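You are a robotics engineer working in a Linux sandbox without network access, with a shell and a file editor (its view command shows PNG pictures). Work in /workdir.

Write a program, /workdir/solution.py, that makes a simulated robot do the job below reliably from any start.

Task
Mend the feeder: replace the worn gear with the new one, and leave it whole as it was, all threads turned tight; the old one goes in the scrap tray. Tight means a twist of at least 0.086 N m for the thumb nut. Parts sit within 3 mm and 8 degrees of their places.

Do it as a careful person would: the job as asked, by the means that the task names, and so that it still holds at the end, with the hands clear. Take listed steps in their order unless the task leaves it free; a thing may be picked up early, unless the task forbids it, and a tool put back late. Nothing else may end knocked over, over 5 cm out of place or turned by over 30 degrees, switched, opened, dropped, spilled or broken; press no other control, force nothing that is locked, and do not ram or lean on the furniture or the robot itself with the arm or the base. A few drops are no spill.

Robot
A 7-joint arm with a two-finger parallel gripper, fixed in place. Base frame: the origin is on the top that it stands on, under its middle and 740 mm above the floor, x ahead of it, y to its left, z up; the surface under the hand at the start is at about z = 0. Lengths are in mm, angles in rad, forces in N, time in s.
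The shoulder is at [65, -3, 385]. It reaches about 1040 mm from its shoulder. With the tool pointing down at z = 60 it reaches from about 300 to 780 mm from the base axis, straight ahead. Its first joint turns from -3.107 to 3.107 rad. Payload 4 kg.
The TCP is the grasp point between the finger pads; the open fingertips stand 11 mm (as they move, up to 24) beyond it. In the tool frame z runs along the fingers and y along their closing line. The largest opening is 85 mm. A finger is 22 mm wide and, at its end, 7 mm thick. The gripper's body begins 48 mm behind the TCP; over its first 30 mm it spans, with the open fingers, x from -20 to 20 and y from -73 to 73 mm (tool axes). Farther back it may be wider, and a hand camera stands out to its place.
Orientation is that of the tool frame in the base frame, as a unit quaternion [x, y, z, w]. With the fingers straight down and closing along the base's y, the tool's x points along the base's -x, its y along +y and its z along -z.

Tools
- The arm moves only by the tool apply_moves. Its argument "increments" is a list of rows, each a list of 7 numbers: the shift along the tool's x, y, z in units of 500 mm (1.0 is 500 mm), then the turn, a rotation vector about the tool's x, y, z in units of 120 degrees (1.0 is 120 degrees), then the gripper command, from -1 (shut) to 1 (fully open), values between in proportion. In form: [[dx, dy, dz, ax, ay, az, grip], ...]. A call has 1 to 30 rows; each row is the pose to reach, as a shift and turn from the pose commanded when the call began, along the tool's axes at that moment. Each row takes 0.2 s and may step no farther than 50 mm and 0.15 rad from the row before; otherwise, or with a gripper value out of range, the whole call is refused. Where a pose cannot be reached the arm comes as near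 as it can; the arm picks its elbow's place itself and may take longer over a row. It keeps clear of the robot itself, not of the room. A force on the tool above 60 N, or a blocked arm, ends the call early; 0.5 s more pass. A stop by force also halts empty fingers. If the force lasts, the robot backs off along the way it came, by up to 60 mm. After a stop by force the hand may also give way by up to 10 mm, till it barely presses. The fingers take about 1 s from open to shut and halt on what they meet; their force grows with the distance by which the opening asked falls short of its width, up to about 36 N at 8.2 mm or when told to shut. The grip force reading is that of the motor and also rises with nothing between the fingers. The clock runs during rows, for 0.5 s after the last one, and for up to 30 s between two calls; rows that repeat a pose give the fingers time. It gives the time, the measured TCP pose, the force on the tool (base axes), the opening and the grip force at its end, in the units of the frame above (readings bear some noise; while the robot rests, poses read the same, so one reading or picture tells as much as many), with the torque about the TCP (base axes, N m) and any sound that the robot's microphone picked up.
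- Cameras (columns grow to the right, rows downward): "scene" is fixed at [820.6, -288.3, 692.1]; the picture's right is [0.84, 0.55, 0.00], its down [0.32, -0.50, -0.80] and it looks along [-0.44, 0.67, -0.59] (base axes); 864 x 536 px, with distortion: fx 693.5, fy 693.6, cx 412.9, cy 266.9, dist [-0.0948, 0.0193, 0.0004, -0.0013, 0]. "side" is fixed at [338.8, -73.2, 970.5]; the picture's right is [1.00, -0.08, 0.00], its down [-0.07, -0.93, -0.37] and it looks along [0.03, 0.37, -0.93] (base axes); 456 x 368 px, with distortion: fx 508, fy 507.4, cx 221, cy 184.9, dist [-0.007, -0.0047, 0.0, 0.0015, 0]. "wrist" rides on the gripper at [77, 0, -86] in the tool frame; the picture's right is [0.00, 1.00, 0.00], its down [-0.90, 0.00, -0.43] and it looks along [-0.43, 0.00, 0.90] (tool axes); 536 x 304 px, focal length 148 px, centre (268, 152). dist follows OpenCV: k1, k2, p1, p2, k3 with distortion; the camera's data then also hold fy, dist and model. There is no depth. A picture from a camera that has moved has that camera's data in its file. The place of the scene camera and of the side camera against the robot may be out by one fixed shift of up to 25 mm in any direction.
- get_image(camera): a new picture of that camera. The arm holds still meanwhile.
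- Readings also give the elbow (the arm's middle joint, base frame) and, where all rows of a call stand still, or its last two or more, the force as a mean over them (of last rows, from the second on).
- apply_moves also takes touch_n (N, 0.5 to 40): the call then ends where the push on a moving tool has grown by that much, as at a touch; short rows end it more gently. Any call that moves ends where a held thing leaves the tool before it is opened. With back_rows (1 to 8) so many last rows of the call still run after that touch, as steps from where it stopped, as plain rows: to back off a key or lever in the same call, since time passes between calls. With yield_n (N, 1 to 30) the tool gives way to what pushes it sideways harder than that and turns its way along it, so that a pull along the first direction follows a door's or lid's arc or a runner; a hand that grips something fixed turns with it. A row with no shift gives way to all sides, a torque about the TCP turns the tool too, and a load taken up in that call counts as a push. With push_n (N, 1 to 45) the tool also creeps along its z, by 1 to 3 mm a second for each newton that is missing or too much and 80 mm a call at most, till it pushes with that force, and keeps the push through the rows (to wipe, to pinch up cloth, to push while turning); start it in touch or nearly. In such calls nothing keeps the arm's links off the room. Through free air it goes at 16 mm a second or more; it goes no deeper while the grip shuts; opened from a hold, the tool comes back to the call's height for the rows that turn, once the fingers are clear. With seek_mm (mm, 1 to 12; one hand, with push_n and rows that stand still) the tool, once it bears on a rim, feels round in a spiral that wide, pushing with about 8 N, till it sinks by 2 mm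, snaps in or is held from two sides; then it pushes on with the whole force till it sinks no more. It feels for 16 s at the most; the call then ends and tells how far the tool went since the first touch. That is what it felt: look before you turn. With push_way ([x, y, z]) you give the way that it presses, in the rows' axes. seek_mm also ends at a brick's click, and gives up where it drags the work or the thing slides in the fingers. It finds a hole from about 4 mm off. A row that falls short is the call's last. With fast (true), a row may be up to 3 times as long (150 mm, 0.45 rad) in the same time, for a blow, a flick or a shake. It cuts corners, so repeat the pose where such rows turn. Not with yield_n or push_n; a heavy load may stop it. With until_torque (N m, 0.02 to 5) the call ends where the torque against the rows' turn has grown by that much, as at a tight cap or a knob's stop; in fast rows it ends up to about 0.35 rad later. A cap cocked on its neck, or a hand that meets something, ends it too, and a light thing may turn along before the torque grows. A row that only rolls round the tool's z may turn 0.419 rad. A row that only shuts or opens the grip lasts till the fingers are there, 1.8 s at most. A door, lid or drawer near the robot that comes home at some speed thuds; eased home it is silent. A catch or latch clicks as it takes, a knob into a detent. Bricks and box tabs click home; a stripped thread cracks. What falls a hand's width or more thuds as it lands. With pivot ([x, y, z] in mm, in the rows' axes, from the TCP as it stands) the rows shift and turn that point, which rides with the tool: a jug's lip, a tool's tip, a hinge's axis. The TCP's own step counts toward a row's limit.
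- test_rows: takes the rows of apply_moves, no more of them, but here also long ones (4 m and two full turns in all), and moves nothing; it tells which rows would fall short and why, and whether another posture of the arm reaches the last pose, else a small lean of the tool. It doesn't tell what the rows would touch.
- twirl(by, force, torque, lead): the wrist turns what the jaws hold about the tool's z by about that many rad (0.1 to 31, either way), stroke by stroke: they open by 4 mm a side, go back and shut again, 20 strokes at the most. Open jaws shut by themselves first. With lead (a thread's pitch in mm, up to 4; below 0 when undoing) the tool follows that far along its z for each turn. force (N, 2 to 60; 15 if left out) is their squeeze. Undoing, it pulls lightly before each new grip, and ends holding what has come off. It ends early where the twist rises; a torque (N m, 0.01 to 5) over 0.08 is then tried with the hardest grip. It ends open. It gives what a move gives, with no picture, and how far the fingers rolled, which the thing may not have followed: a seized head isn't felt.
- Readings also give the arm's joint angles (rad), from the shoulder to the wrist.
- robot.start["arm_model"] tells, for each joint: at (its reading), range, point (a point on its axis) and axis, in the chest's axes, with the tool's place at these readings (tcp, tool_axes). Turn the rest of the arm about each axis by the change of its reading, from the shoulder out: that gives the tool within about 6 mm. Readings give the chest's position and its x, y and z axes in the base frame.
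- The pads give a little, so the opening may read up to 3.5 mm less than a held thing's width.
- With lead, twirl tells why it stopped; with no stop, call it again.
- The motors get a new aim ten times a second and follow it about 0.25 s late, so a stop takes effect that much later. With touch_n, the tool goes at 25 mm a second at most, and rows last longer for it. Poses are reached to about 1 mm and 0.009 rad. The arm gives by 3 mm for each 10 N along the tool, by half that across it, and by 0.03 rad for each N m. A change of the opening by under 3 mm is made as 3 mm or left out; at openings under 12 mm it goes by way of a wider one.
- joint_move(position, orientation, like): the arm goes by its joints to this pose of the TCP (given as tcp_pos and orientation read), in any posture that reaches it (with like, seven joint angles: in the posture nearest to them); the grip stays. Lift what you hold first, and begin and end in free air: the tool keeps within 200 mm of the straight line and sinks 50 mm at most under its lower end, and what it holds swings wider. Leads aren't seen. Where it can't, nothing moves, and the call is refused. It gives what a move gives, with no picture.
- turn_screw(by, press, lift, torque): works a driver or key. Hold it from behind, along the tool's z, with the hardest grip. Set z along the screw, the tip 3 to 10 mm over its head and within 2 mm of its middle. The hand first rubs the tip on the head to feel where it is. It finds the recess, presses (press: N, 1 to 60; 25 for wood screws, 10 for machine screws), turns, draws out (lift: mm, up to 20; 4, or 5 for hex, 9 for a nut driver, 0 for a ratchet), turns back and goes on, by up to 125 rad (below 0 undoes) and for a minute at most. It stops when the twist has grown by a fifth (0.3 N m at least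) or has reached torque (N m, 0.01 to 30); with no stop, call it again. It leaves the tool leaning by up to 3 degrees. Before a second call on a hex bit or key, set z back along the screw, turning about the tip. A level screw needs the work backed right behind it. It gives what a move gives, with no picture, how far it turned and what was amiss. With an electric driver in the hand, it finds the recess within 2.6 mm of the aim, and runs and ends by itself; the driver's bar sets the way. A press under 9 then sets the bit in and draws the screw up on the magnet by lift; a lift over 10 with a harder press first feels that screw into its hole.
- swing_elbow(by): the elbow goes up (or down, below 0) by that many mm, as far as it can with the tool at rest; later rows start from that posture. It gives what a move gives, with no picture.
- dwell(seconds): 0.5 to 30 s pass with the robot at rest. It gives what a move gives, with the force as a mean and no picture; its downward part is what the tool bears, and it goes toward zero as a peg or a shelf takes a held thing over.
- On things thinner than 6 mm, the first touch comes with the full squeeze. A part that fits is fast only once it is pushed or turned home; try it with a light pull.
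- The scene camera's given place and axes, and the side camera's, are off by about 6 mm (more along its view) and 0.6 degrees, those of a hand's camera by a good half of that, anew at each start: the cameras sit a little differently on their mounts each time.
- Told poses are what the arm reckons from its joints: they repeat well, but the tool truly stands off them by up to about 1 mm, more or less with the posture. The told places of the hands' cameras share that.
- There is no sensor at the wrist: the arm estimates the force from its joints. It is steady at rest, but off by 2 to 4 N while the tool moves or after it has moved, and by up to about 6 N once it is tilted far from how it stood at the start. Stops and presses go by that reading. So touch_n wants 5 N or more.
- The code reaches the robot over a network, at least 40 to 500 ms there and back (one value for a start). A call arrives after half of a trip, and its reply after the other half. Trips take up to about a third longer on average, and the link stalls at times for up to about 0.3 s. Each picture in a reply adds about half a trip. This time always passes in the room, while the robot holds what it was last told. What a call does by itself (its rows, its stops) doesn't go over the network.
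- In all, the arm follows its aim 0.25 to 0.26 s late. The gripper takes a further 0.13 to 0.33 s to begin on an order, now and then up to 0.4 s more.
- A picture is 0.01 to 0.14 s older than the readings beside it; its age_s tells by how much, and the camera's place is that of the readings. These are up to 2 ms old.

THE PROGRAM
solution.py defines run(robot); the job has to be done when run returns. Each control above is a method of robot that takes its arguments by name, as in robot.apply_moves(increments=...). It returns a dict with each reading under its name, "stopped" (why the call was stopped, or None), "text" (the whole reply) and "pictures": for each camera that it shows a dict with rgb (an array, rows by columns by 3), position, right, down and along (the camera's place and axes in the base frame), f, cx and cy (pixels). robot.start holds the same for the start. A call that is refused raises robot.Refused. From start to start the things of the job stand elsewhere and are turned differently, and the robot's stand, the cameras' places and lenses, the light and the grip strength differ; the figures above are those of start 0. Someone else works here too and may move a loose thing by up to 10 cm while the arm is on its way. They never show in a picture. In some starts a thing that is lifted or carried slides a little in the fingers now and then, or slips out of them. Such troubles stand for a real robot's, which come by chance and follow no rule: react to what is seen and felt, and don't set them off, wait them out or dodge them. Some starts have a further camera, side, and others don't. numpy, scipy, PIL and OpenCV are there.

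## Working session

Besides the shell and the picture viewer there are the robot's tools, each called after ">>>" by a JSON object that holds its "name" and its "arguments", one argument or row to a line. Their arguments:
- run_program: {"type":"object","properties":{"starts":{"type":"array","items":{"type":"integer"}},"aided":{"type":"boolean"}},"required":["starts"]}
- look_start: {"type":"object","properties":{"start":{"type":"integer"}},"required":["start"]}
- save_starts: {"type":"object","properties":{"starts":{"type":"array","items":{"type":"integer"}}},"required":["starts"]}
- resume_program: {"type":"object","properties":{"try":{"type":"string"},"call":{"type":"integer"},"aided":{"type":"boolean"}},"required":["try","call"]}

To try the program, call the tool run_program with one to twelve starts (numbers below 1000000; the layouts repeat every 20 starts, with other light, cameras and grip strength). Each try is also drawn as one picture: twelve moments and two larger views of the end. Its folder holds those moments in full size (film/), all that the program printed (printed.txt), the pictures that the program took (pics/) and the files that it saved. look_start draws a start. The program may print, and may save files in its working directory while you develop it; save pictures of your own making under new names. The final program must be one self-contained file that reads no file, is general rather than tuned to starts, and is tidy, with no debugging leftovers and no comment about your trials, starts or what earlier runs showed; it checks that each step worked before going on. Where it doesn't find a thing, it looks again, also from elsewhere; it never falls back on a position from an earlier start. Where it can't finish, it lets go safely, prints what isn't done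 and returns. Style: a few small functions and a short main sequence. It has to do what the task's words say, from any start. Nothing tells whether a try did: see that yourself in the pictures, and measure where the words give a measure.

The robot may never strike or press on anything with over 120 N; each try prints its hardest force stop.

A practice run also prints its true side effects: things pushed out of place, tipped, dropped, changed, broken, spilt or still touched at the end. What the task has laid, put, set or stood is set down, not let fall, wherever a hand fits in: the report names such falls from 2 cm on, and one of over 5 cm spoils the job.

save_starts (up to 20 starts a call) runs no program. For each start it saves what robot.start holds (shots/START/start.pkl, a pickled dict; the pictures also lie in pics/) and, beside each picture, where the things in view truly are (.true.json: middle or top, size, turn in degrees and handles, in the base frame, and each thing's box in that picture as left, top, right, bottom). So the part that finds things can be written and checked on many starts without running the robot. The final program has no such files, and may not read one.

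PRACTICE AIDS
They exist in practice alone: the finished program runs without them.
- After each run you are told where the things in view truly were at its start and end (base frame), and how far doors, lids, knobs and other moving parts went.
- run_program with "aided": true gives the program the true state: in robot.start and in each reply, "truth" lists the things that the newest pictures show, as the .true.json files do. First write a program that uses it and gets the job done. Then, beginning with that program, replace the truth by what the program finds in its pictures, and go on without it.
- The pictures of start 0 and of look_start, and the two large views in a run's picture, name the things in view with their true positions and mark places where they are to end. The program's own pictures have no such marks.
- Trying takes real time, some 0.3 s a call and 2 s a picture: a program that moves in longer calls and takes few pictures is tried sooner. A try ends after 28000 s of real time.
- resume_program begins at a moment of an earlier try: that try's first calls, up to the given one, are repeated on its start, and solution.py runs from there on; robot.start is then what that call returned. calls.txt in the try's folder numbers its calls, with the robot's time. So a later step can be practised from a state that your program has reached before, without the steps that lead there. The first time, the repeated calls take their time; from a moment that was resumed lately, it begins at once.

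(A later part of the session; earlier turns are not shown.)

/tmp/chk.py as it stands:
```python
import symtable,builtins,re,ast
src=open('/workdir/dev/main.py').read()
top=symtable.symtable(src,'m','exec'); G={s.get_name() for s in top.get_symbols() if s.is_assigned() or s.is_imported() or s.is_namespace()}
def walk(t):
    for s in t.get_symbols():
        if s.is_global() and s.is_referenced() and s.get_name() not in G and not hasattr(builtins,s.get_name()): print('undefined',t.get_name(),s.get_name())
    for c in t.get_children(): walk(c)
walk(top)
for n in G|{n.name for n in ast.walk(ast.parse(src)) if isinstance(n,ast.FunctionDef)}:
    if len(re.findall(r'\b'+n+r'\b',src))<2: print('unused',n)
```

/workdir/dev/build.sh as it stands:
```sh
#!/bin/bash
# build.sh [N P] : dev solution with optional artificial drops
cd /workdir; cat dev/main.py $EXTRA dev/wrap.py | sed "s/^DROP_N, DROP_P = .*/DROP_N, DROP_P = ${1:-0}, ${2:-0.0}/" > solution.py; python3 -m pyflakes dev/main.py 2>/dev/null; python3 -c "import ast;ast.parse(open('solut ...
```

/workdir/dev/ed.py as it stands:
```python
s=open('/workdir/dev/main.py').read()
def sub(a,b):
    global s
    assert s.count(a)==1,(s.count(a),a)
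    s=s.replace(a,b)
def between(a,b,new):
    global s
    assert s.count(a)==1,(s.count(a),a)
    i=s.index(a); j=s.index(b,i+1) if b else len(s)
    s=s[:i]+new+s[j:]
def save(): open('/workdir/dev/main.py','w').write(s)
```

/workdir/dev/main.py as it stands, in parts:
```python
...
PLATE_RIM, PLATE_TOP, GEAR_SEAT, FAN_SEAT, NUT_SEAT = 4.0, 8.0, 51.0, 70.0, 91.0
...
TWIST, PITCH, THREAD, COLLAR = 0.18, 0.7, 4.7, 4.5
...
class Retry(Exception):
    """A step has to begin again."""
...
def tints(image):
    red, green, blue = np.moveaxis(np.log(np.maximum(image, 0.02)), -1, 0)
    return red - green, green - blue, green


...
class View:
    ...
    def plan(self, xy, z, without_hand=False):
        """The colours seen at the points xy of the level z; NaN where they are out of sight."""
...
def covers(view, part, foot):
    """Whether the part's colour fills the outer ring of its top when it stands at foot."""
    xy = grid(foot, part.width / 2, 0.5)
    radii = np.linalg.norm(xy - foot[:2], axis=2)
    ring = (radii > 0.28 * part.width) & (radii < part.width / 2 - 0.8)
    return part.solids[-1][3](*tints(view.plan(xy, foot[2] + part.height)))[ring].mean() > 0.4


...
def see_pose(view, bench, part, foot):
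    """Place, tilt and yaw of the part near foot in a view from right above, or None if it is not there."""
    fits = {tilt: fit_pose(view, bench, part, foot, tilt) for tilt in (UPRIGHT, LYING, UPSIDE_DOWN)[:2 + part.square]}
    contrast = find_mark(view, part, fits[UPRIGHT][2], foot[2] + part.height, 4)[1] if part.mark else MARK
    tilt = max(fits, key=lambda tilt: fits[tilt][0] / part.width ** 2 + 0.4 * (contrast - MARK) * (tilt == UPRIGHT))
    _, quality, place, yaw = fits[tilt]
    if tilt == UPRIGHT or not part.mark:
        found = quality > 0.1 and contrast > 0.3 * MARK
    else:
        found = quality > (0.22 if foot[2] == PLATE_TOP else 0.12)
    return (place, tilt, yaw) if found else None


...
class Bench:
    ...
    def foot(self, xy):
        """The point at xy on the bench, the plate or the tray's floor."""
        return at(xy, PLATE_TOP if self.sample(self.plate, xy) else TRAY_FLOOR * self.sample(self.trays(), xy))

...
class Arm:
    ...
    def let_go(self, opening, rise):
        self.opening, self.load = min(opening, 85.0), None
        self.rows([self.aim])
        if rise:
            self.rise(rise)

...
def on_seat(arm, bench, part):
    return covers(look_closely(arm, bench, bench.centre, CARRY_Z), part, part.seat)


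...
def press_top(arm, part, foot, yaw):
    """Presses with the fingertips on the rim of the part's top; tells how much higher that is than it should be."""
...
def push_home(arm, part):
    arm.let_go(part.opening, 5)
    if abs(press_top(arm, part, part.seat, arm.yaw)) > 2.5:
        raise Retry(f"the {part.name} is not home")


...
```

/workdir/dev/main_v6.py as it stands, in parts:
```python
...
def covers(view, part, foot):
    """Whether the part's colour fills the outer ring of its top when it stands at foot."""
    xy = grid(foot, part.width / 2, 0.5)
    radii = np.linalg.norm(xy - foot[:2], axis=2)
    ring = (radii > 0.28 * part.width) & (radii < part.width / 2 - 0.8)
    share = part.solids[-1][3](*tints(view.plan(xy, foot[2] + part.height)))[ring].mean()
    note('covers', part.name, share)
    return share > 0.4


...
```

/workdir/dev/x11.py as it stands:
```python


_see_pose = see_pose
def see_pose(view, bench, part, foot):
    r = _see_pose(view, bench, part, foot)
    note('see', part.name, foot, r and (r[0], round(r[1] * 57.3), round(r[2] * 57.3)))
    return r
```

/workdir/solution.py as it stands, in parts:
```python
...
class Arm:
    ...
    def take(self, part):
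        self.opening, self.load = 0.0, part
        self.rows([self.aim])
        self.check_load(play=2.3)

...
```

```bash
cd /workdir; sed -n 420,740p dev/main.py
```

```text
    def safe_z(self, start, end):
        """The lowest TCP height at which the hand, turned any way, passes over all between two points."""
        way = end[:2] - start[:2]
        along = np.clip((self.xy - start[:2]) @ way / max(way @ way, 1e-6), 0, 1)
        off = np.linalg.norm(self.xy - start[:2] - along[..., None] * way, axis=2)
        return max(self.heights[off < reach].max(initial=0) + over for reach, over in ((45, 44), (85, -35), (112, -55)))

    def free_spot(self, part, roomy):
        """The nearest clear spot for the part; a roomy one also takes the hand laid back towards the robot."""
        full = np.any([self.clutter()] + [self.distance(other.place) < 22 for other in self.others(part)], axis=0)
        room, off_walls = (ndimage.distance_transform_edt(~mask) * self.STEP for mask in (full, self.walls))
        cost = (self.radius + 8 * np.maximum(50 - room, 0) + 8 * np.maximum(130 - off_walls, 0)
                + 3 * np.maximum(125 - self.radius, 0) + 5 * np.maximum(abs(self.reach - 540) - 140, 0)
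                + 600 * np.maximum(abs(azimuth(self.xy.T).T) - 1.4, 0))
        if roomy:
            cost += 5 * np.maximum(580 - self.reach, 0) + 8 * np.maximum(165 - self.radius, 0)
            for back, wide in ((0, 75), (70, 85), (130, 65), (190, 40)):
                behind = self.xy * (1 - back / np.maximum(self.reach, 1))[..., None]
                cost += 15 * np.maximum(wide - self.sample(room, behind), 0)
        return at(self.xy[np.unravel_index(cost.argmin(), cost.shape)], 0)

    def best_yaw(self, tcp, part, opening, yaws, now):
        """Of the given yaws, that which leaves the hand most room at tcp; a lying part is best taken squarely."""
        distance, rims = self.distance(tcp), self.trays() & grown(~self.trays(), 2)
        loose = self.clutter() & ~grown(self.plate, 2) & ~self.trays() & (distance > 0.75 * part.width + 8)
        heights = np.maximum(self.heights, 25 * (loose | rims))
        near = (heights > tcp[2] - part.grip_height() + 1) & (distance < 160)
        points, tops = self.xy[near] - tcp[:2], heights[near] - tcp[2]

        def cost(yaw):
            x, y = (turned(points, -yaw) - [part.stand_off(), 0]).T
            crowding = sum(weight * np.exp(np.min([long - abs(x - middle), wide - abs(y), tops - low], 0) / 5).sum()
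                           for middle, long, wide, low, weight in hand_boxes(opening))
            askew = abs(np.sin(2 * (yaw - part.yaw))) * (part.tilt == LYING)
            barred = any(abs(yaw - tried) < 0.15 for tried in part.barred)
            return crowding + askew + 100 * barred + 0.05 * abs(yaw - now) + 0.01 * (yaw - azimuth(tcp)) ** 2

        return min(yaws, key=cost)

    def sightings(self, part, largest):
        """Middles of free-standing patches with the part's colours and about its size."""
        shades, area = tints(self.colours), max(part.width, part.height) ** 2 / self.STEP ** 2
        mask = part.solids[0][3](*shades) | part.solids[-1][3](*shades)
        mask &= (self.radius > 34) & ~self.walls & ~grown(self.taken(part), 1.5)
        if part.square:
            mask = ndimage.binary_fill_holes(ndimage.binary_closing(mask))
        thick = ndimage.distance_transform_edt(mask) * self.STEP > min(part.width, part.height) / 2 - 3
        bare = ground(*shades)
        return [self.xy[patch].mean(0) for patch in blobs(mask) if 0.06 * area < patch.sum() < largest * area
                and thick[patch].any() and bare[grown(patch, 3) & ~grown(patch, 1)].mean() > 0.4]

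    def area_in_tray(self, xy):
        """How much of the tray round xy is hidden by things in it."""
        return (self.trays() & ~red(*tints(self.colours)) & (self.distance(xy) < 70)).sum() * self.STEP ** 2

    def tray(self):
        """The middle of the red tray nearest to the feeder, or None."""
        trays = [self.xy[patch].mean(0) for patch in blobs(self.trays()) if 7000 < patch.sum() * self.STEP ** 2 < 20000]
        return min(trays, key=lambda xy: np.linalg.norm(xy - self.centre), default=None)


# ---------------------------------------------------------------- the arm

class Arm:
    """Moves in the base frame; keeps track of the pose that a call's rows start from and of the part in the hand."""

    def __init__(self, robot):
        self.robot = robot
        self.opening, self.load = 85.0, None
        self.mount = np.zeros(6)
        self.base = np.array(robot.start["arm_model"]["point"][0][:2])
        self.read(robot.start)

    def read(self, reply, aim=None):
        """Notes the readings, and reckons from them and the last aim which pose is commanded now."""
        self.reply = reply
        self.pos, self.turn = np.array(reply["tcp_pos"], float), Rot.from_quat(reply["orientation"])
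        self.width, self.stopped = reply["grip_width"], reply.get("stopped")
        self.joints = reply["joint angles"]
        self.yaw = nearest(azimuth(self.turn.apply([0, 1, 0])) + np.pi / 2, azimuth(self.pos) + self.joints[6])
        self.lean = np.arcsin(self.turn.apply([0, 0, 1])[:2] @ heading(self.yaw))
        self.aim = self.pos, self.turn
        if aim and not self.stopped:
            shift, twist = self.pos - aim[0], (aim[1].inv() * self.turn).as_rotvec()
            if np.linalg.norm(shift) < 2.5 and np.linalg.norm(twist) < 0.025:
                self.aim = aim[0] + 0.3 * shift, aim[1] * Rot.from_rotvec(0.3 * twist)

    def check_load(self, play=5.0):
        """Notices when the held part has left the fingers."""
        if self.load and self.reply["finger_force"] < 15:
            self.read(self.robot.dwell(seconds=1.0))
        if self.load and abs(self.width - np.clip(self.width, *self.load.spans())) > play:
            lost, self.load = self.load, None
            lost.place, lost.yaw = at(self.pos, 0), self.yaw + lost.turn
            raise Retry(f"the {lost.name} is not in the fingers")

    def rows(self, poses, **options):
        """One call of apply_moves through these poses of the TCP."""
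        start, to_tool, grip = self.aim[0], self.aim[1].inv(), self.opening / 42.5 - 1
        rows = [[*to_tool.apply(pos - start) / 500, *(to_tool * turn).as_rotvec(degrees=True) / 120, grip]
                for pos, turn in poses]
        reply = self.robot.apply_moves(increments=np.array(rows).tolist(), **options)
        self.read(reply, None if "push_n" in options else poses[-1])
        self.check_load()

    def go(self, pos, yaw=None, lean=0.0, step=40.0, **options):
        """Straight to pos; tells whether the hand got there."""
        start = np.r_[self.aim[0], self.yaw, self.lean]
        way = np.r_[pos, self.yaw if yaw is None else yaw, lean] - start
        step = min(step, 25) if self.load else step
        count = int(max(np.linalg.norm(way[:3]) / step, np.linalg.norm(way[3:]) / 0.12)) + 1
        poses = [(pose[:3], pointing_down(*pose[3:])) for pose in np.linspace(start, start + way, count + 1)[1:]]
        for first in range(0, count, 24):
            self.rows(poses[first:first + 24], **options)
            goal, turn = poses[first:first + 24][-1]
            if self.stopped or np.linalg.norm(self.pos - goal) > 3 or (turn.inv() * self.turn).magnitude() > 0.05:
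                return False
        return True

    def rise(self, by, step=8.0):
        return self.go(self.aim[0] + [0, 0, by], lean=self.lean, step=step)

    def take(self, part):
        self.opening, self.load = 0.0, part
        self.rows([self.aim])
        self.check_load(play=2.3)

    def let_go(self, opening, rise):
        self.opening, self.load = min(opening, 85.0), None
        self.rows([self.aim])
        if rise:
            self.rise(rise)

    def press(self, force, **options):
        self.rows([self.aim] * 4, push_n=force, **options)

    def twirl(self, **options):
        """Tells how far the fingers rolled."""
        self.load = None
        self.read(self.robot.twirl(**options))
        self.opening = self.width if self.reply["finger_force"] < 10 else 0.0
        return abs(self.reply.get("fingers rolled", 0))

    def unwind(self):
        """Brings wrist and elbow back to the middle of their ranges."""
        self.go(self.aim[0], azimuth(self.pos))
        self.raise_elbow()

    def raise_elbow(self):
        """Undoes a drift of the elbow to the side, and a wrist that has flipped over."""
        if abs(self.joints[2]) > 0.5:
            self.read(self.robot.swing_elbow(by=300))
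        if abs(self.joints[4]) > 2:
            self.go(at(self.pos, CLEAR_Z))
            self.swing_to(azimuth(self.pos[:2] - self.base), 420, CLEAR_Z)
        self.check_load()

    def swing_to(self, bearing, reach, z):
        """By the joints to a pose with the elbow up and the wrist in the middle of its range."""
        lean = (reach - 350) / 450
        try:
            self.read(self.robot.joint_move(position=at(self.base + reach * heading(bearing), z).tolist(),
                                            orientation=pointing_down(bearing).as_quat().tolist(),
                                            like=[bearing, lean, 0, 1.6 - lean, 0, 1.5, 0]))
            return True
        except self.robot.Refused:
            return False

    def hoist(self, xy):
        """High over xy. Where the stand's post bars the way, the arm backs off it, folds up and turns inside it."""
        goal, reach = azimuth(xy - self.base), np.linalg.norm(xy - self.base)
        self.go(at(self.pos, CLEAR_Z))
        if self.swing_to(goal, reach, CLEAR_Z):
            return
        here = azimuth(self.pos[:2] - self.base)
        side = np.sign(here - goal)
        back, past = np.clip(here + 0.6 * side, -2.9, 2.9), goal - 0.6 * side
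        self.go(at(self.base + 420 * heading(back), CLEAR_Z + 50), self.yaw + back - here)
        for pose in ((back, 400, 480), (back, 100, 560), (past, 100, 560), (past, 400, 480), (goal, reach, CLEAR_Z)):
            arrived = self.swing_to(*pose)
        if not arrived:
            self.go(at(xy, CLEAR_Z), goal)
            self.raise_elbow()

    def look(self):
        return View(self.robot.get_image(camera="wrist")["pictures"]["wrist"], self.mount)


def in_range(yaws, xy):
    """Those of the yaws that the wrist can take over xy."""
    yaws = nearest(np.asarray(yaws, float), azimuth(xy))
    return yaws[abs(yaws - azimuth(xy)) < WRIST_RANGE]


def travel(arm, bench, pos, yaw):
    """Up, across at a safe height and down to pos."""
    far = np.linalg.norm(pos[:2] - arm.pos[:2]) > 30
    z = max(bench.safe_z(arm.pos, pos), LOW_Z * far, min(pos[2], CARRY_Z))
    if arm.pos[2] < z - 3:
        arm.go(at(arm.aim[0], z))
    for _ in range(2):
        arm.raise_elbow()
        if arm.go(at(pos, max(z, pos[2], bench.safe_z(arm.pos, pos))), yaw):
            break
    else:
        raise Retry("the arm falls short")
    free_z = max(bench.safe_z(pos, pos), pos[2])
    if free_z < arm.pos[2] - 3:
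        arm.go(at(pos, free_z), yaw, step=25)
    if pos[2] < free_z - 1 and not arm.go(pos, yaw, step=5, touch_n=2 * TOUCH):
        raise Retry("the way down is blocked")


def look_down(arm, bench, xy, z, yaw):
    """A picture from right over xy."""
    tcp = xy - CAMERA_OUT * heading(yaw)
    travel(arm, bench, at(tcp, max(z, bench.safe_z(tcp, tcp))), yaw)
    view = arm.look()
    bench.add(view)
    return view


# ---------------------------------------------------------------- finding things

def plate_below(arm, xy):
    """Middle and yaw of a blue plate of the feeder's size that the hand's camera sees round xy, or None."""
    plates = find_plates(arm.look(), xy, 450)
    return next(((middle, yaw) for _, middle, size, yaw in plates if abs(size - 2 * PLATE).max() < 18), None)


def feeder_sightings(arm):
    """Yields the plates seen from above: first where the start's pictures show one, then all round the robot."""
    pictures = arm.robot.start["pictures"].values()
    seen = [plate for picture in pictures for plate in find_plates(View(picture), (0, 0), 900)]
    guesses = [plate[1] for plate in sorted(seen, key=lambda plate: -plate[0])]
    for guess in guesses + [500 * heading(angle) for angle in (0.5, -0.3, 1.2, -1.0)]:
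        arm.hoist(guess)
        if plate := plate_below(arm, guess):
            arm.go(at(plate[0] - CAMERA_OUT * heading(arm.yaw), SURVEY_Z + 10))
            if plate := plate_below(arm, plate[0]):
                yield plate


def measure_feeder(arm, fan):
    """Looks at the feeder from all round: this gives its exact pose and the hand camera's true mount."""
    for centre, yaw in feeder_sightings(arm):
        turns, views = azimuth(centre) + np.array([-2.1, 0, 2.1]), []
        arm.go(at(centre, 220), turns[0])
        for turn in turns:
            for back in (0, 65):
                arm.go(at(centre - back * heading(turn), 140), turn)
                views.append(arm.look())
        mount, centre, yaw, scatter = fit_feeder(views, fan, centre, yaw)
        if scatter < 2:
            arm.mount = mount
            return centre, nearest(yaw, azimuth(centre), np.pi)
    raise Failed("the feeder was not found")


def survey(arm, bench):
    """Maps the bench from high over the feeder."""
    arm.go(at(arm.aim[0], max(arm.pos[2], 200)))
    outward = azimuth(bench.centre)
    for turn in outward + np.copysign(1.05, arm.yaw - outward) * np.array([1, 0, -1]):
        arm.go(at(bench.centre - 55 * heading(turn), SURVEY_Z), turn)
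        bench.add(arm.look())


def map_bench(arm, parts):
    """Finds and measures the feeder, gives the parts their seats and maps the bench."""
    bench = Bench(*measure_feeder(arm, fan=parts[2]), parts)
    seats = [(np.zeros(2), z) for z in (GEAR_SEAT, GEAR_SEAT, FAN_SEAT)] + [(stud, NUT_SEAT) for stud in STUDS]
    for part, (xy, z) in zip(parts, seats):
        part.seat = at(bench.centre + turned(xy, bench.yaw), z)
    survey(arm, bench)
    bench.raise_walls()
    bench.note_litter()
    return bench


def look_closely(arm, bench, xy, z):
    """A picture from right over xy, with the hand on the side where it can come lowest."""
    def cost(yaw):
        tcp = xy - CAMERA_OUT * heading(yaw)
        strain = max(abs(np.linalg.norm(tcp - arm.base) - 515) - 165, 0)
        return max(bench.safe_z(tcp, tcp), z) / 40 + strain / 10 + abs(yaw - arm.yaw)

    return look_down(arm, bench, xy, z, min(in_range(arm.yaw + np.arange(12) * np.pi / 6, xy), key=cost))


def inspect(arm, bench, part, guess):
    """Looks closely at guess; True if the part is there, and then its pose is noted."""
    for _ in range(2):
        view = look_closely(arm, bench, guess, 110)
        near = [xy for xy in bench.sightings(part, 1.7) if np.linalg.norm(xy - guess) < 25]
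        if not near:
            return False
        last, guess = guess, min(near, key=lambda xy: np.linalg.norm(xy - guess))
        if np.linalg.norm(guess - last) < 12:
            break
    pose = see_pose(view, bench, part, bench.foot(guess))
    if pose:
        part.place, part.tilt, yaw = pose
        part.yaw = yaw if part.tilt == LYING else nearest(yaw, part.yaw, np.pi / 2)
    return pose is not None


def looks_round(arm, bench, xy):
    """Yields before and after each of a series of looks at the bench: over xy, then from more and more sides."""
    yield
    look_closely(arm, bench, xy, 230)
    yield
    survey(arm, bench)
    yield
    for post in bench.centre + 170 * heading(np.arange(6) * np.pi / 3).T:
        if 330 < np.linalg.norm(post) < 740:
            look_closely(arm, bench, post, 230)
            yield
```

```bash
cd /workdir; sed -n 740,1050p dev/main.py
```

```text
def locate(arm, bench, part):
    """Finds a loose part: first where it was last, then all over the bench."""
    def remoteness(xy):
        return np.linalg.norm(xy - last) + 100 * bench.sample(grown(bench.plate, 3), xy)

    last, tried = (part.seat if part.place is None else part.place)[:2], []
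    if part.place is not None and inspect(arm, bench, part, last):
        return
    for count, _ in enumerate(looks_round(arm, bench, last)):
        guesses = [xy for xy in bench.sightings(part, 4) if 260 < np.linalg.norm(xy) < 830
                   and all(np.linalg.norm(xy - old) > 8 for old in tried)]
        for guess in sorted(guesses, key=remoteness)[:count + 1]:
            if inspect(arm, bench, part, guess):
                return
            tried.append(guess)
    raise Retry(f"the {part.name} was not found")


def locate_tray(arm, bench):
    """The middle of the tray's floor, as seen just now from right over it; in a far tray, a little short of it."""
    for _ in looks_round(arm, bench, bench.centre):
        for _ in range(3):
            guess = bench.tray()
            if guess is None:
                break
            look_closely(arm, bench, guess, CARRY_Z)
            tray = bench.tray()
            if tray is not None and np.linalg.norm(tray - guess) < 12:
                return at(tray - np.clip(np.linalg.norm(tray) - 750, 0, 15) * heading(azimuth(tray)), TRAY_FLOOR)
    raise Failed("the scrap tray was not found")


def on_seat(arm, bench, part):
    return covers(look_closely(arm, bench, bench.centre, CARRY_Z), part, part.seat)


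# ---------------------------------------------------------------- handling

def grasp(arm, part, foot, yaw):
    """Lowers the open fingers round the part that rests at foot, and shuts them."""
    goal = foot + [0, 0, part.grip_height()]
    arm.go(goal, yaw, step=4, touch_n=TOUCH + 2)
    if arm.pos[2] > goal[2] + 3:
        part.barred += (yaw,)
        raise Retry(f"the fingers met something beside the {part.name}")
    part.barred = ()
    part.turn, part.offset = nearest(0, part.yaw - yaw, np.pi / 2), (foot - arm.pos)[:2] @ heading(yaw)
    arm.take(part)


def press_top(arm, part, foot, yaw):
    """Presses with the fingertips on the rim of the part's top; tells how much higher that is than it should be."""
    top, opening = foot[2] + part.height + FINGERTIPS, arm.opening
    arm.go(at(foot, top + 14), yaw, step=8)
    arm.let_go(0.75 * part.width, 0)
    arm.go(at(foot, top - 7), yaw, step=2, touch_n=TOUCH)
    arm.press(8)
    excess = arm.pos[2] - top
    arm.go(at(foot, top + 14), yaw, step=8)
    arm.let_go(opening, 0)
    return excess


def close_in(arm, bench, part):
    """Finds a loose part and brings the open fingers over it; tells their yaw. A fallen nut is felt for its collar."""
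    locate(arm, bench, part)
    arm.opening = part.width + 16
    tcp = part.place + [0, 0, part.grip_height()]
    yaws = in_range(part.yaw + np.arange(0, 6.2, np.pi / 2 if part.square else np.pi / 12), tcp)
    yaw = bench.best_yaw(tcp, part, arm.opening, yaws, part.yaw if part.square else arm.yaw)
    travel(arm, bench, tcp + [0, 0, 28], yaw)
    if part.tilt == UPRIGHT and part.mark:
        place, contrast = find_mark(arm.look(), part, part.place[:2], part.place[2] + part.height, 7)
        if contrast < 0.7 * MARK:
            raise Retry(f"the {part.name} has moved")
        part.place[:2] = place
        if part.threaded and part.mishaps and press_top(arm, part, part.place, yaw) < -COLLAR / 2:
            part.tilt = UPSIDE_DOWN
    return yaw


def pick_up(arm, part, yaw):
    grasp(arm, part, part.place + at(part.stand_off() * heading(yaw), 0), yaw)
    arm.rise(30, step=10)


def set_down(arm, bench, part, foot):
    """Lowers the held part till it touches, and lets it go."""
    opening, tcp = part.width + 14, foot + [0, 0, part.grip_height()]
    yaw = bench.best_yaw(tcp, part, opening, in_range(arm.yaw + np.arange(24) * np.pi / 12, foot), arm.yaw)
    travel(arm, bench, tcp + [0, 0, 18], yaw)
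    arm.go(tcp - [0, 0, 9], yaw, step=2, touch_n=TOUCH)
    part.place, part.yaw = at(arm.pos, foot[2]), yaw + part.turn
    arm.let_go(opening, 35)


def put_by(arm, bench, part, roomy=False):
    """Sets the held part down on a spot that is seen to be clear."""
    for _ in range(3):
        spot = bench.free_spot(part, roomy)
        travel(arm, bench, at(spot, max(LOW_Z, bench.safe_z(spot, spot))), arm.yaw)
        bench.add(arm.look())
        if not bench.clutter()[bench.distance(spot) < 38].any():
            break
    set_down(arm, bench, part, spot)


def tumble(arm, bench, part):
    """Turns a part a quarter over: takes it with the hand leaning forward and puts it down with the hand laid back."""
    def move(height, yaw, lean, **options):
        arm.go(part.place + [0, 0, height] - pointing_down(yaw, lean).apply(PINCH), yaw, lean, **options)

    outward = azimuth(part.place)
    yaw = nearest(part.yaw, outward, 2 * np.pi if part.tilt == LYING else np.pi / 2)
    arm.opening = part.width + 16
    travel(arm, bench, at(part.place, LOW_Z), yaw)
    move(part.width + 12, yaw, LEANS[0])
    move(part.middle_height(part.tilt) + 0.5, yaw, LEANS[0], step=3, touch_n=TOUCH)
    arm.take(part)
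    move(part.width + 12, yaw, LEANS[0], step=8)
    move(part.width + 12, outward, 0)
    move(part.width + 12, outward, LEANS[1])
    move(2, outward, LEANS[1], step=2, touch_n=TOUCH)
    arm.let_go(part.width + 16, 55)
    arm.go(at(part.place, LOW_Z + 20), outward)
    arm.raise_elbow()


def fetch(arm, bench, part):
    """Takes up a loose part, upright. One that has fallen over is first taken to a roomy spot and stood up there."""
    for turns in range(6):
        yaw = close_in(arm, bench, part)
        if part.tilt == UPRIGHT:
            return pick_up(arm, part, yaw)
        if turns:
            tumble(arm, bench, part)
        else:
            part.mishaps += 1
            pick_up(arm, part, yaw)
            put_by(arm, bench, part, roomy=True)
    raise Retry(f"the {part.name} does not stand upright")


def settle(arm, bench, part):
    """After a mishap: empties the hand and sees where the part is, on its seat or loose."""
    if arm.load:
        arm.go(at(arm.pos, max(arm.pos[2], LOW_Z, bench.safe_z(arm.pos, arm.pos))), step=8)
        put_by(arm, bench, part)
    else:
        opening = max(arm.width + 6, arm.opening) if arm.width > 3 else 20
        arm.let_go(opening, max(5, bench.safe_z(arm.pos, arm.pos) - arm.pos[2]))
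        arm.go(at(arm.pos, max(arm.pos[2], LOW_Z)))
        arm.unwind()
    by_feeder = part.place is None or np.linalg.norm(part.place[:2] - bench.centre) < 70
    part.seated = by_feeder and on_seat(arm, bench, part)
    if part.seated:
        part.tilt = UPRIGHT
    else:
        locate(arm, bench, part)


# ---------------------------------------------------------------- on and off the feeder

def reach_for(arm, bench, part):
    """Brings the open fingers over a part on its seat and, if it is a nut, down round it."""
    arm.opening = part.opening
    part.yaw = azimuth(part.seat) if part.threaded else bench.yaw
    travel(arm, bench, at(part.seat, CARRY_Z - 15), part.yaw)
    if part.threaded and not arm.go(part.seat + [0, 0, part.hold - 0.5], step=4, touch_n=TOUCH + 2):
        raise Retry(f"the fingers met something beside the {part.name}")


def unscrew(arm, nut):
    for _ in range(6):
        arm.twirl(by=-31, lead=-PITCH)
        if arm.opening == 0:
            return arm.take(nut)
    raise Retry(f"the {nut.name} does not come off")


def take_off(arm, bench, part):
    """Lifts a part off its seat."""
    reach_for(arm, bench, part)
    if part.threaded:
        unscrew(arm, part)
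    else:
        grasp(arm, part, part.seat, part.yaw)
    if not arm.go(at(arm.pos if part.threaded else part.seat, CARRY_Z), step=6):
        arm.let_go(part.opening, 5)
        raise Retry(f"the {part.name} is stuck")
    part.seated = False
    if part.threaded:
        arm.unwind()


def fit_on(arm, bench, part):
    """Lowers the held part over its shaft or studs, feeling for the way in."""
    yaws = in_range(bench.yaw - part.turn * part.square + np.array([0, np.pi]), bench.centre)
    yaw = azimuth(part.seat) if part.threaded else yaws[0]
    home = part.seat[2] + part.hold + THREAD * part.threaded
    goal = part.seat[:2] - part.offset * heading(yaw)
    travel(arm, bench, at(goal, max(CARRY_Z, home + part.way_in + 16)), yaw)
    arm.go(at(goal, home - 5), yaw, step=2.5, touch_n=TOUCH)
    force = 5 if part.threaded else 12
    arm.press(force, **({"seek_mm": 3} if arm.pos[2] > home + part.way_in / 3 else {}))
    if arm.pos[2] > home + max(part.way_in / 2, 3.5):
        raise Retry(f"the {part.name} does not go on")
    part.place = part.seat.copy()


def push_home(arm, part):
    arm.let_go(part.opening, 5)
    if abs(press_top(arm, part, part.seat, arm.yaw)) > 2.5:
        raise Retry(f"the {part.name} is not home")


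def screw_down(arm, nut, least):
    """Screws the nut down till it takes the twist, which may not come before it has gone down by least."""
    rolled = 0
    for _ in range(5):
        rolled += arm.twirl(by=31, lead=PITCH, torque=TWIST)
        if arm.stopped:
            break
    if "rose to the torque" not in (arm.stopped or "") or rolled * PITCH / (2 * np.pi) < least:
        raise Retry(f"the {nut.name} is not tight on its seat")
    arm.let_go(nut.opening, CARRY_Z - arm.pos[2])
    arm.unwind()


# ---------------------------------------------------------------- the steps of the job

def remove(arm, bench, part):
    """From its seat to a clear spot on the bench."""
    if part.seated:
        take_off(arm, bench, part)
        put_by(arm, bench, part)


def scrap(arm, bench, part):
    """From its seat, or from where it has fallen, to the scrap tray."""
    if part.seated:
        take_off(arm, bench, part)
    elif part.mishaps > 2 and part.place[2] == TRAY_FLOOR:
        return print(f"The {part.name} stays where it fell in the tray.")
    else:
        pick_up(arm, part, close_in(arm, bench, part))
    set_down(arm, bench, part, locate_tray(arm, bench))
    look_closely(arm, bench, part.place[:2], 110)
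    if bench.area_in_tray(part.place) < 60:
        raise Retry(f"the {part.name} is not seen in the tray")


def mount(arm, bench, part):
    """From the bench to its seat. A part that sits there badly is taken off first."""
    remove(arm, bench, part)
    fetch(arm, bench, part)
    fit_on(arm, bench, part)
    if part.threaded:
        screw_down(arm, part, 0.7 * THREAD)
    else:
        push_home(arm, part)
    part.seated = on_seat(arm, bench, part)
    if not part.seated:
        raise Retry(f"the {part.name} is not seen on its seat")


def tighten(arm, bench, nut):
    """Takes up the slack that the other nut has made by drawing the fan down."""
    reach_for(arm, bench, nut)
    screw_down(arm, nut, 0)


def attempt(arm, bench, step, part):
    """Does a step, and begins it anew after a mishap."""
    for tries in range(8):
        try:
            if tries:
                settle(arm, bench, part)
            return step(arm, bench, part)
        except (Retry, arm.robot.Refused) as trouble:
            part.mishaps += 1
            print(f"Again: {trouble}.")
    raise Failed(f"too many mishaps with the {part.name}")


def stand_clear(arm, bench):
    """Puts down what the hand still holds, and takes the hand up."""
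    try:
        if arm.load:
            put_by(arm, bench, arm.load)
        arm.let_go(max(arm.opening, arm.width + 6), 5)
        arm.go(at(arm.pos, max(arm.pos[2], 220)))
    except (Retry, arm.robot.Refused) as trouble:
        print(f"The hand is not clear: {trouble}.")


def run(robot):
    arm, bench = Arm(robot), None
    parts = gear, worn, fan, first, second = feeder_parts()
    steps = [(remove, first), (remove, second), (remove, fan), (scrap, worn),
             (mount, gear), (mount, fan), (mount, first), (mount, second), (tighten, first), (tighten, second)]
    try:
        bench = map_bench(arm, parts)
        while steps:
            attempt(arm, bench, *steps[0])
            del steps[0]
        print("The feeder is mended.")
    except (Failed, robot.Refused) as trouble:
        print(f"Stopped: {trouble}. Not done: " + ", ".join(f"{step.__name__} the {part.name}" for step, part in steps))
    stand_clear(arm, bench)
```

```bash
cd /workdir; ls runs | tail -25; grep -h "twirl" runs/037*/log.txt runs/036*/log.txt 2>/dev/null | grep screw_down | sed -E 's/.* (w[0-9.]+)\/([0-9]+) .*/\1 \2/' | sort | uniq -c | sort -k2 | head -50
```

```text
035_start1271
035_start1372
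035_start1473
035_start1574
035_start1675
035_start1776
035_start1877
035_start1978
035_start2079
036_start1372
036_start160
036_start1675
036_start1978
036_start463
036_start867
037_start20
037_start21
037_start23
037_start27
037_start28
037_start30
037_start32
037_start35
037_start37
037_start38
      1 w25.9 0
      2 w26.0 0
      6 w26.2 0
     27 w26.4 0
      9 w26.5 0
      2 w26.7 0
      3 w26.8 0
      5 w26.9 0
      2 w27.1 0
     22 w27.2 0
      1 w27.3 0
      9 w27.5 0
      2 w27.6 0
      2 w28.0 0
      2 w28.2 0
```

```bash
cd /workdir/dev; cp main.py main_before_fix.py; cat > /tmp/e.py <<'EOF'
from ed import *
sub('''    """Whether the part's colour fills the outer ring of its top when it stands at foot."""
''','''    """Whether the part's colour fills the outer ring of its top at foot; the plate's label can pass for half a nut."""
''')
sub('''    return part.solids[-1][3](*tints(view.plan(xy, foot[2] + part.height)))[ring].mean() > 0.4
''','''    share = part.solids[-1][3](*tints(view.plan(xy, foot[2] + part.height)))[ring].mean()
    return share > (0.87 if part.threaded else 0.4)
''')
sub("quality > (0.22 if foot[2] == PLATE_TOP else 0.12)","quality > (0.29 if foot[2] == PLATE_TOP else 0.12)")
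sub('''    if "rose to the torque" not in (arm.stopped or "") or rolled * PITCH / (2 * np.pi) < least:
''','''    tight = "rose to the torque" in (arm.stopped or "") and arm.width > nut.width
    if not tight or rolled * PITCH / (2 * np.pi) < least:
''')
sub('''    part.seated = on_seat(arm, bench, part)
    if not part.seated:
        raise Retry(f"the {part.name} is not seen on its seat")
''','''    part.seated = True
''')
sub('''def push_home(arm, part):
    arm.let_go(part.opening, 5)
    if abs(press_top(arm, part, part.seat, arm.yaw)) > 2.5:
        raise Retry(f"the {part.name} is not home")
''','''def push_home(arm, bench, part):
    """Presses the part down on its seat; it must be felt at the right height and be seen there."""
    arm.let_go(part.opening, 5)
    if abs(press_top(arm, part, part.seat, arm.yaw)) > 2.5 or not on_seat(arm, bench, part):
        raise Retry(f"the {part.name} is not home")
''')
sub("        push_home(arm, part)\n","        push_home(arm, bench, part)\n")
save()
EOF
PYTHONPATH=. python3 /tmp/e.py && diff main_before_fix.py main.py; cd ..; python3 /tmp/chk.py; grep -h "twirl" runs/037*/log.txt | grep unscrew | sed -E 's/.* (w[0-9.]+)\/([0-9]+) .*/\1 \2/' | sort | uniq -c | sort -k2 | head -40
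```

```text
240c240
<     """Whether the part's colour fills the outer ring of its top when it stands at foot."""
---
>     """Whether the part's colour fills the outer ring of its top at foot; the plate's label can pass for half a nut."""
244c244,245
<     return part.solids[-1][3](*tints(view.plan(xy, foot[2] + part.height)))[ring].mean() > 0.4
---
>     share = part.solids[-1][3](*tints(view.plan(xy, foot[2] + part.height)))[ring].mean()
>     return share > (0.87 if part.threaded else 0.4)
288c289
<         found = quality > (0.22 if foot[2] == PLATE_TOP else 0.12)
---
>         found = quality > (0.29 if foot[2] == PLATE_TOP else 0.12)
951c952,953
< def push_home(arm, part):
---
> def push_home(arm, bench, part):
>     """Presses the part down on its seat; it must be felt at the right height and be seen there."""
953c955
<     if abs(press_top(arm, part, part.seat, arm.yaw)) > 2.5:
---
>     if abs(press_top(arm, part, part.seat, arm.yaw)) > 2.5 or not on_seat(arm, bench, part):
964c966,967
<     if "rose to the torque" not in (arm.stopped or "") or rolled * PITCH / (2 * np.pi) < least:
---
>     tight = "rose to the torque" in (arm.stopped or "") and arm.width > nut.width
>     if not tight or rolled * PITCH / (2 * np.pi) < least:
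1001,1004c1004,1005
<         push_home(arm, part)
<     part.seated = on_seat(arm, bench, part)
<     if not part.seated:
<         raise Retry(f"the {part.name} is not seen on its seat")
---
>         push_home(arm, bench, part)
>     part.seated = True
unused run
      1 w0.0 22
      1 w10.0 0
     40 w10.4 0
      2 w17.2 28
      1 w17.3 29
      1 w17.3 30
      2 w17.3 33
      2 w17.3 34
      1 w17.3 36
      3 w17.3 37
      1 w17.3 38
      1 w17.3 39
      2 w17.3 44
      2 w17.5 42
      2 w17.6 34
      1 w17.6 44
      1 w17.7 30
      2 w17.9 37
      2 w18.0 30
      1 w18.0 44
      1 w19.6 44
      2 w25.9 0
      3 w26.4 0
      7 w26.5 0
      1 w26.7 0
      1 w26.8 0
      9 w27.2 0
      2 w27.3 0
      7 w27.5 0
      9 w27.6 0
      1 w27.9 0
      4 w28.1 0
      2 w8.5 0
      1 w8.8 0
      3 w9.6 0
```

```bash
cd /workdir/dev; cat > /tmp/e.py <<'EOF'
from ed import *
sub('''            return arm.take(nut)
    raise Retry(f"the {nut.name} does not come off")
''','''            return arm.take(nut)
        if arm.width < nut.width:
            raise Retry(f"the {nut.name} is not on its stud")
    raise Retry(f"the {nut.name} does not come off")
''')
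save()
EOF
PYTHONPATH=. python3 /tmp/e.py; cd ..; python3 /tmp/chk.py; EXTRA=dev/x11.py dev/build.sh 4 0.09; tail -c 300 solution.py
```

```text
unused run
 'a'))
Arm.read = _read2
_run = run
def run(robot):
    try:
        _run(_Proxy(robot))
    except Exception:
        traceback.print_exc(file=_LOG); print(traceback.format_exc()[-100:])
        p = _Proxy(robot); p.k = 900; p.get_image(camera='wrist'); p.get_image(camera='scene')
    _LOG.flush()
```

>>> {"name": "run_program", "arguments": {
  "starts": [28,30,32,22,24,25,26,29],
  "aided": true
}}

```text
start 28: the program ran to its end; ended at 790 s after 457 calls; force stops 0; side effects: none; picture: runs/038_start28/film.png
truly, at the start (base frame, mm): new gear middle [639.0, -305.0, 8.0], turned 89.0 degrees; cooling fan middle [573.0, -148.0, 81.0], turned -45.0 degrees; thumb nut middle [595.0, -148.0, 98.0], turned -45.0 degrees; thumb nut middle [551.0, -148.0, 98.0], turned -45.0 degrees; scrap tray top [735.0, -190.0, 4.0], turned 123.0 degrees; leaflet middle [583.0, 123.0, 133.0], turned -42.0 degrees
truly, at the end (base frame, mm): new gear middle [639.0, -305.0, 8.0], turned 89.0 degrees; cooling fan middle [573.0, -148.0, 81.0], turned -45.0 degrees; thumb nut middle [583.0, -147.0, 100.0], turned -67.0 degrees; thumb nut middle [551.0, -148.0, 98.0], turned -45.0 degrees; scrap tray top [735.0, -190.0, 4.0], turned 123.0 degrees; leaflet middle [583.0, 123.0, 133.0], turned -42.0 degrees; scrap tray middle [735.0, -190.0, 13.0], turned 123.0 degrees
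Again: the first nut is not in the fingers.
Again: the first nut was not found.
Again: the first nut was not found.
Again: the first nut was not found.
Again: the first nut was not found.
Again: the first nut was not found.
Again: the first nut was not found.
Again: the first nut was not found.
Stopped: too many mishaps with the first nut. Not done: remove the first nut, remove the second nut, remove the fan, scrap the worn gear, mount the new gear, mount the fan, mount the first nut, mount the second nut, tighten the first nut, tighten the second nut

start 30: the program ran to its end; ended at 1116 s after 214 calls; force stops 0; side effects: none; picture: runs/038_start30/film.png
truly, at the start (base frame, mm): new gear middle [349.0, -127.0, 8.0], turned -37.0 degrees; cooling fan middle [431.0, -7.0, 81.0], turned -45.0 degrees; thumb nut middle [453.0, -7.0, 98.0], turned -45.0 degrees; thumb nut middle [409.0, -7.0, 98.0], turned -45.0 degrees; scrap tray top [640.0, -67.0, 4.0], turned -45.0 degrees; leaflet middle [482.0, 231.0, 133.0], turned -37.0 degrees; scrap tray middle [640.0, -67.0, 13.0], turned -45.0 degrees
truly, at the end (base frame, mm): new gear middle [431.0, -7.0, 59.0], turned 175.0 degrees; cooling fan middle [431.0, -7.0, 80.0], turned -44.0 degrees; thumb nut middle [453.0, -7.0, 98.0], turned -163.0 degrees; thumb nut middle [409.0, -7.0, 98.0], turned 105.0 degrees; worn gear middle [641.0, -67.0, 12.0], turned 45.0 degrees; scrap tray top [640.0, -67.0, 4.0], turned -45.0 degrees; leaflet middle [482.0, 231.0, 133.0], turned -37.0 degrees; scrap tray middle [640.0, -67.0, 13.0], turned -45.0 degrees
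Again: the fan is not in the fingers.
The feeder is mended.

start 32: the program ran to its end; ended at 1092 s after 222 calls; force stops 0; side effects: none; picture: runs/038_start32/film.png
truly, at the start (base frame, mm): new gear middle [573.0, -263.0, 8.0], turned -4.0 degrees; cooling fan middle [502.0, -78.0, 81.0], turned -45.0 degrees; thumb nut middle [524.0, -78.0, 98.0], turned -45.0 degrees; thumb nut middle [480.0, -78.0, 98.0], turned -45.0 degrees; scrap tray top [711.0, -138.0, 4.0], turned -45.0 degrees
truly, at the end (base frame, mm): new gear middle [502.0, -78.0, 59.0], turned -90.0 degrees; cooling fan middle [503.0, -78.0, 80.0], turned -45.0 degrees; thumb nut middle [524.0, -78.0, 98.0], turned 128.0 degrees; thumb nut middle [480.0, -78.0, 98.0], turned -23.0 degrees; worn gear middle [710.0, -138.0, 12.0], turned 45.0 degrees; scrap tray top [711.0, -138.0, 4.0], turned -45.0 degrees; leaflet middle [570.0, 151.0, 133.0], turned -29.0 degrees; scrap tray middle [711.0, -138.0, 13.0], turned -45.0 degrees
Again: the first nut is not in the fingers.
The feeder is mended.

start 22: the program ran to its end; ended at 90 s after 102 calls; force stops 0; side effects: none; picture: runs/038_start22/film.png
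truly, at the start (base frame, mm): new gear middle [124.0, 350.0, 8.0], turned -2.0 degrees; cooling fan middle [7.0, 431.0, 81.0], turned 45.0 degrees; thumb nut middle [7.0, 453.0, 98.0], turned 45.0 degrees; thumb nut middle [7.0, 409.0, 98.0], turned 45.0 degrees; scrap tray top [67.0, 640.0, 4.0], turned 45.0 degrees
truly, at the end (base frame, mm): new gear middle [124.0, 350.0, 8.0], turned -2.0 degrees; cooling fan middle [7.0, 431.0, 81.0], turned 45.0 degrees; thumb nut middle [7.0, 453.0, 98.0], turned 45.0 degrees; thumb nut middle [7.0, 409.0, 98.0], turned 45.0 degrees; scrap tray top [67.0, 640.0, 4.0], turned 45.0 degrees
Again: the arm falls short.
Again: the arm falls short.
Again: the arm falls short.
Again: the arm falls short.
Again: the arm falls short.
Again: the arm falls short.
Again: the arm falls short.
Again: the arm falls short.
Stopped: too many mishaps with the first nut. Not done: remove the first nut, remove the second nut, remove the fan, scrap the worn gear, mount the new gear, mount the fan, mount the first nut, mount the second nut, tighten the first nut, tighten the second nut

start 24: the program ran to its end; ended at 1290 s after 281 calls; force stops 0; side effects: none; picture: runs/038_start24/film.png
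truly, at the start (base frame, mm): new gear middle [654.0, 258.0, 8.0], turned 81.0 degrees; cooling fan middle [510.0, 300.0, 81.0], turned 0.0 degrees; thumb nut middle [526.0, 315.0, 98.0], turned 0.0 degrees; thumb nut middle [495.0, 284.0, 98.0], turned 0.0 degrees; scrap tray top [651.0, 393.0, 4.0], turned 122.0 degrees
truly, at the end (base frame, mm): new gear middle [510.0, 300.0, 59.0], turned 0.0 degrees; cooling fan middle [511.0, 300.0, 80.0], turned 90.0 degrees; thumb nut middle [526.0, 315.0, 98.0], turned 29.0 degrees; thumb nut middle [495.0, 284.0, 98.0], turned -104.0 degrees; worn gear middle [643.0, 387.0, 12.0], turned 110.0 degrees; scrap tray top [651.0, 393.0, 4.0], turned 122.0 degrees; scrap tray middle [651.0, 393.0, 13.0], turned 122.0 degrees; leaflet middle [330.0, 554.0, 133.0], turned 3.0 degrees
Again: the worn gear is not in the fingers.
Again: the fan is not in the fingers.
Again: the second nut is not in the fingers.
Again: the second nut has moved.
The feeder is mended.

start 25: the program ran to its end; ended at 1454 s after 384 calls; force stops 0; side effects: none; picture: runs/038_start25/film.png
truly, at the start (base frame, mm): new gear middle [734.0, 272.0, 8.0], turned 114.0 degrees; cooling fan middle [460.0, 250.0, 81.0], turned 0.0 degrees; thumb nut middle [476.0, 265.0, 98.0], turned 0.0 degrees; thumb nut middle [445.0, 234.0, 98.0], turned 0.0 degrees; scrap tray top [523.0, 141.0, 4.0], turned 107.0 degrees; leaflet middle [471.0, 472.0, 133.0], turned 12.0 degrees; scrap tray middle [523.0, 141.0, 13.0], turned 107.0 degrees
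truly, at the end (base frame, mm): new gear middle [460.0, 250.0, 59.0], turned 90.0 degrees; cooling fan middle [460.0, 250.0, 80.0], turned 1.0 degrees; thumb nut middle [476.0, 265.0, 98.0], turned -118.0 degrees; thumb nut middle [445.0, 234.0, 98.0], turned -175.0 degrees; worn gear middle [523.0, 141.0, 12.0], turned 15.0 degrees; scrap tray top [523.0, 141.0, 4.0], turned 107.0 degrees; scrap tray middle [523.0, 141.0, 13.0], turned 107.0 degrees; leaflet middle [471.0, 472.0, 133.0], turned 12.0 degrees
Again: the second nut is not in the fingers.
Again: the second nut is not in the fingers.
Again: the second nut is not in the fingers.
Again: the second nut is not in the fingers.
Again: the second nut is not in the fingers.
Again: the arm falls short.
The feeder is mended.

start 26: the program ran to its end; ended at 812 s after 460 calls; force stops 0; side effects: none; picture: runs/038_start26/film.png
truly, at the start (base frame, mm): new gear middle [493.0, -180.0, 8.0], turned 10.0 degrees; cooling fan middle [537.0, -113.0, 81.0], turned -45.0 degrees; thumb nut middle [559.0, -113.0, 98.0], turned -45.0 degrees; thumb nut middle [516.0, -113.0, 98.0], turned -45.0 degrees; scrap tray top [554.0, -272.0, 4.0], turned 27.0 degrees; leaflet middle [638.0, 117.0, 133.0], turned -40.0 degrees
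truly, at the end (base frame, mm): new gear middle [493.0, -180.0, 8.0], turned 10.0 degrees; cooling fan middle [537.0, -113.0, 81.0], turned -45.0 degrees; thumb nut middle [557.0, -110.0, 103.0], turned -8.0 degrees; thumb nut middle [516.0, -113.0, 98.0], turned -45.0 degrees; scrap tray top [554.0, -272.0, 4.0], turned 27.0 degrees; leaflet middle [638.0, 117.0, 133.0], turned -40.0 degrees; scrap tray middle [554.0, -272.0, 13.0], turned 27.0 degrees
Again: the first nut is not in the fingers.
Again: the first nut was not found.
Again: the first nut was not found.
Again: the first nut was not found.
Again: the first nut was not found.
Again: the first nut was not found.
Again: the first nut was not found.
Again: the first nut was not found.
Stopped: too many mishaps with the first nut. Not done: remove the first nut, remove the second nut, remove the fan, scrap the worn gear, mount the new gear, mount the fan, mount the first nut, mount the second nut, tighten the first nut, tighten the second nut

start 29: the program ran to its end; ended at 939 s after 375 calls; force stops 0; side effects: ex worn was dropped, not set down; picture: runs/038_start29/film.png
truly, at the start (base frame, mm): new gear middle [608.0, -213.0, 8.0], turned -75.0 degrees; cooling fan middle [537.0, -184.0, 81.0], turned -45.0 degrees; thumb nut middle [559.0, -184.0, 98.0], turned -45.0 degrees; thumb nut middle [516.0, -184.0, 98.0], turned -45.0 degrees; scrap tray top [746.0, -244.0, 4.0], turned -45.0 degrees; leaflet middle [549.0, 116.0, 133.0], turned -36.0 degrees
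truly, at the end (base frame, mm): new gear middle [579.0, -201.0, 16.0], turned -79.0 degrees; cooling fan middle [424.0, -235.0, 11.0], turned -60.0 degrees; thumb nut middle [474.0, -291.0, 7.0], turned 129.0 degrees; thumb nut middle [430.0, -121.0, 7.0], turned -172.0 degrees; worn gear middle [768.0, -263.0, 12.0], turned 144.0 degrees; scrap tray top [746.0, -244.0, 4.0], turned -45.0 degrees; scrap tray middle [746.0, -244.0, 13.0], turned -45.0 degrees
Again: the worn gear is not in the fingers.
Again: the worn gear is not in the fingers.
Again: the arm falls short.
The worn gear stays where it fell in the tray.
Again: the new gear is not in the fingers.
Again: the new gear was not found.
Again: the new gear was not found.
Again: the new gear was not found.
Again: the new gear was not found.
Again: the new gear was not found.
Again: the new gear was not found.
Again: the new gear was not found.
Stopped: too many mishaps with the new gear. Not done: mount the new gear, mount the fan, mount the first nut, mount the second nut, tighten the first nut, tighten the second nut
```

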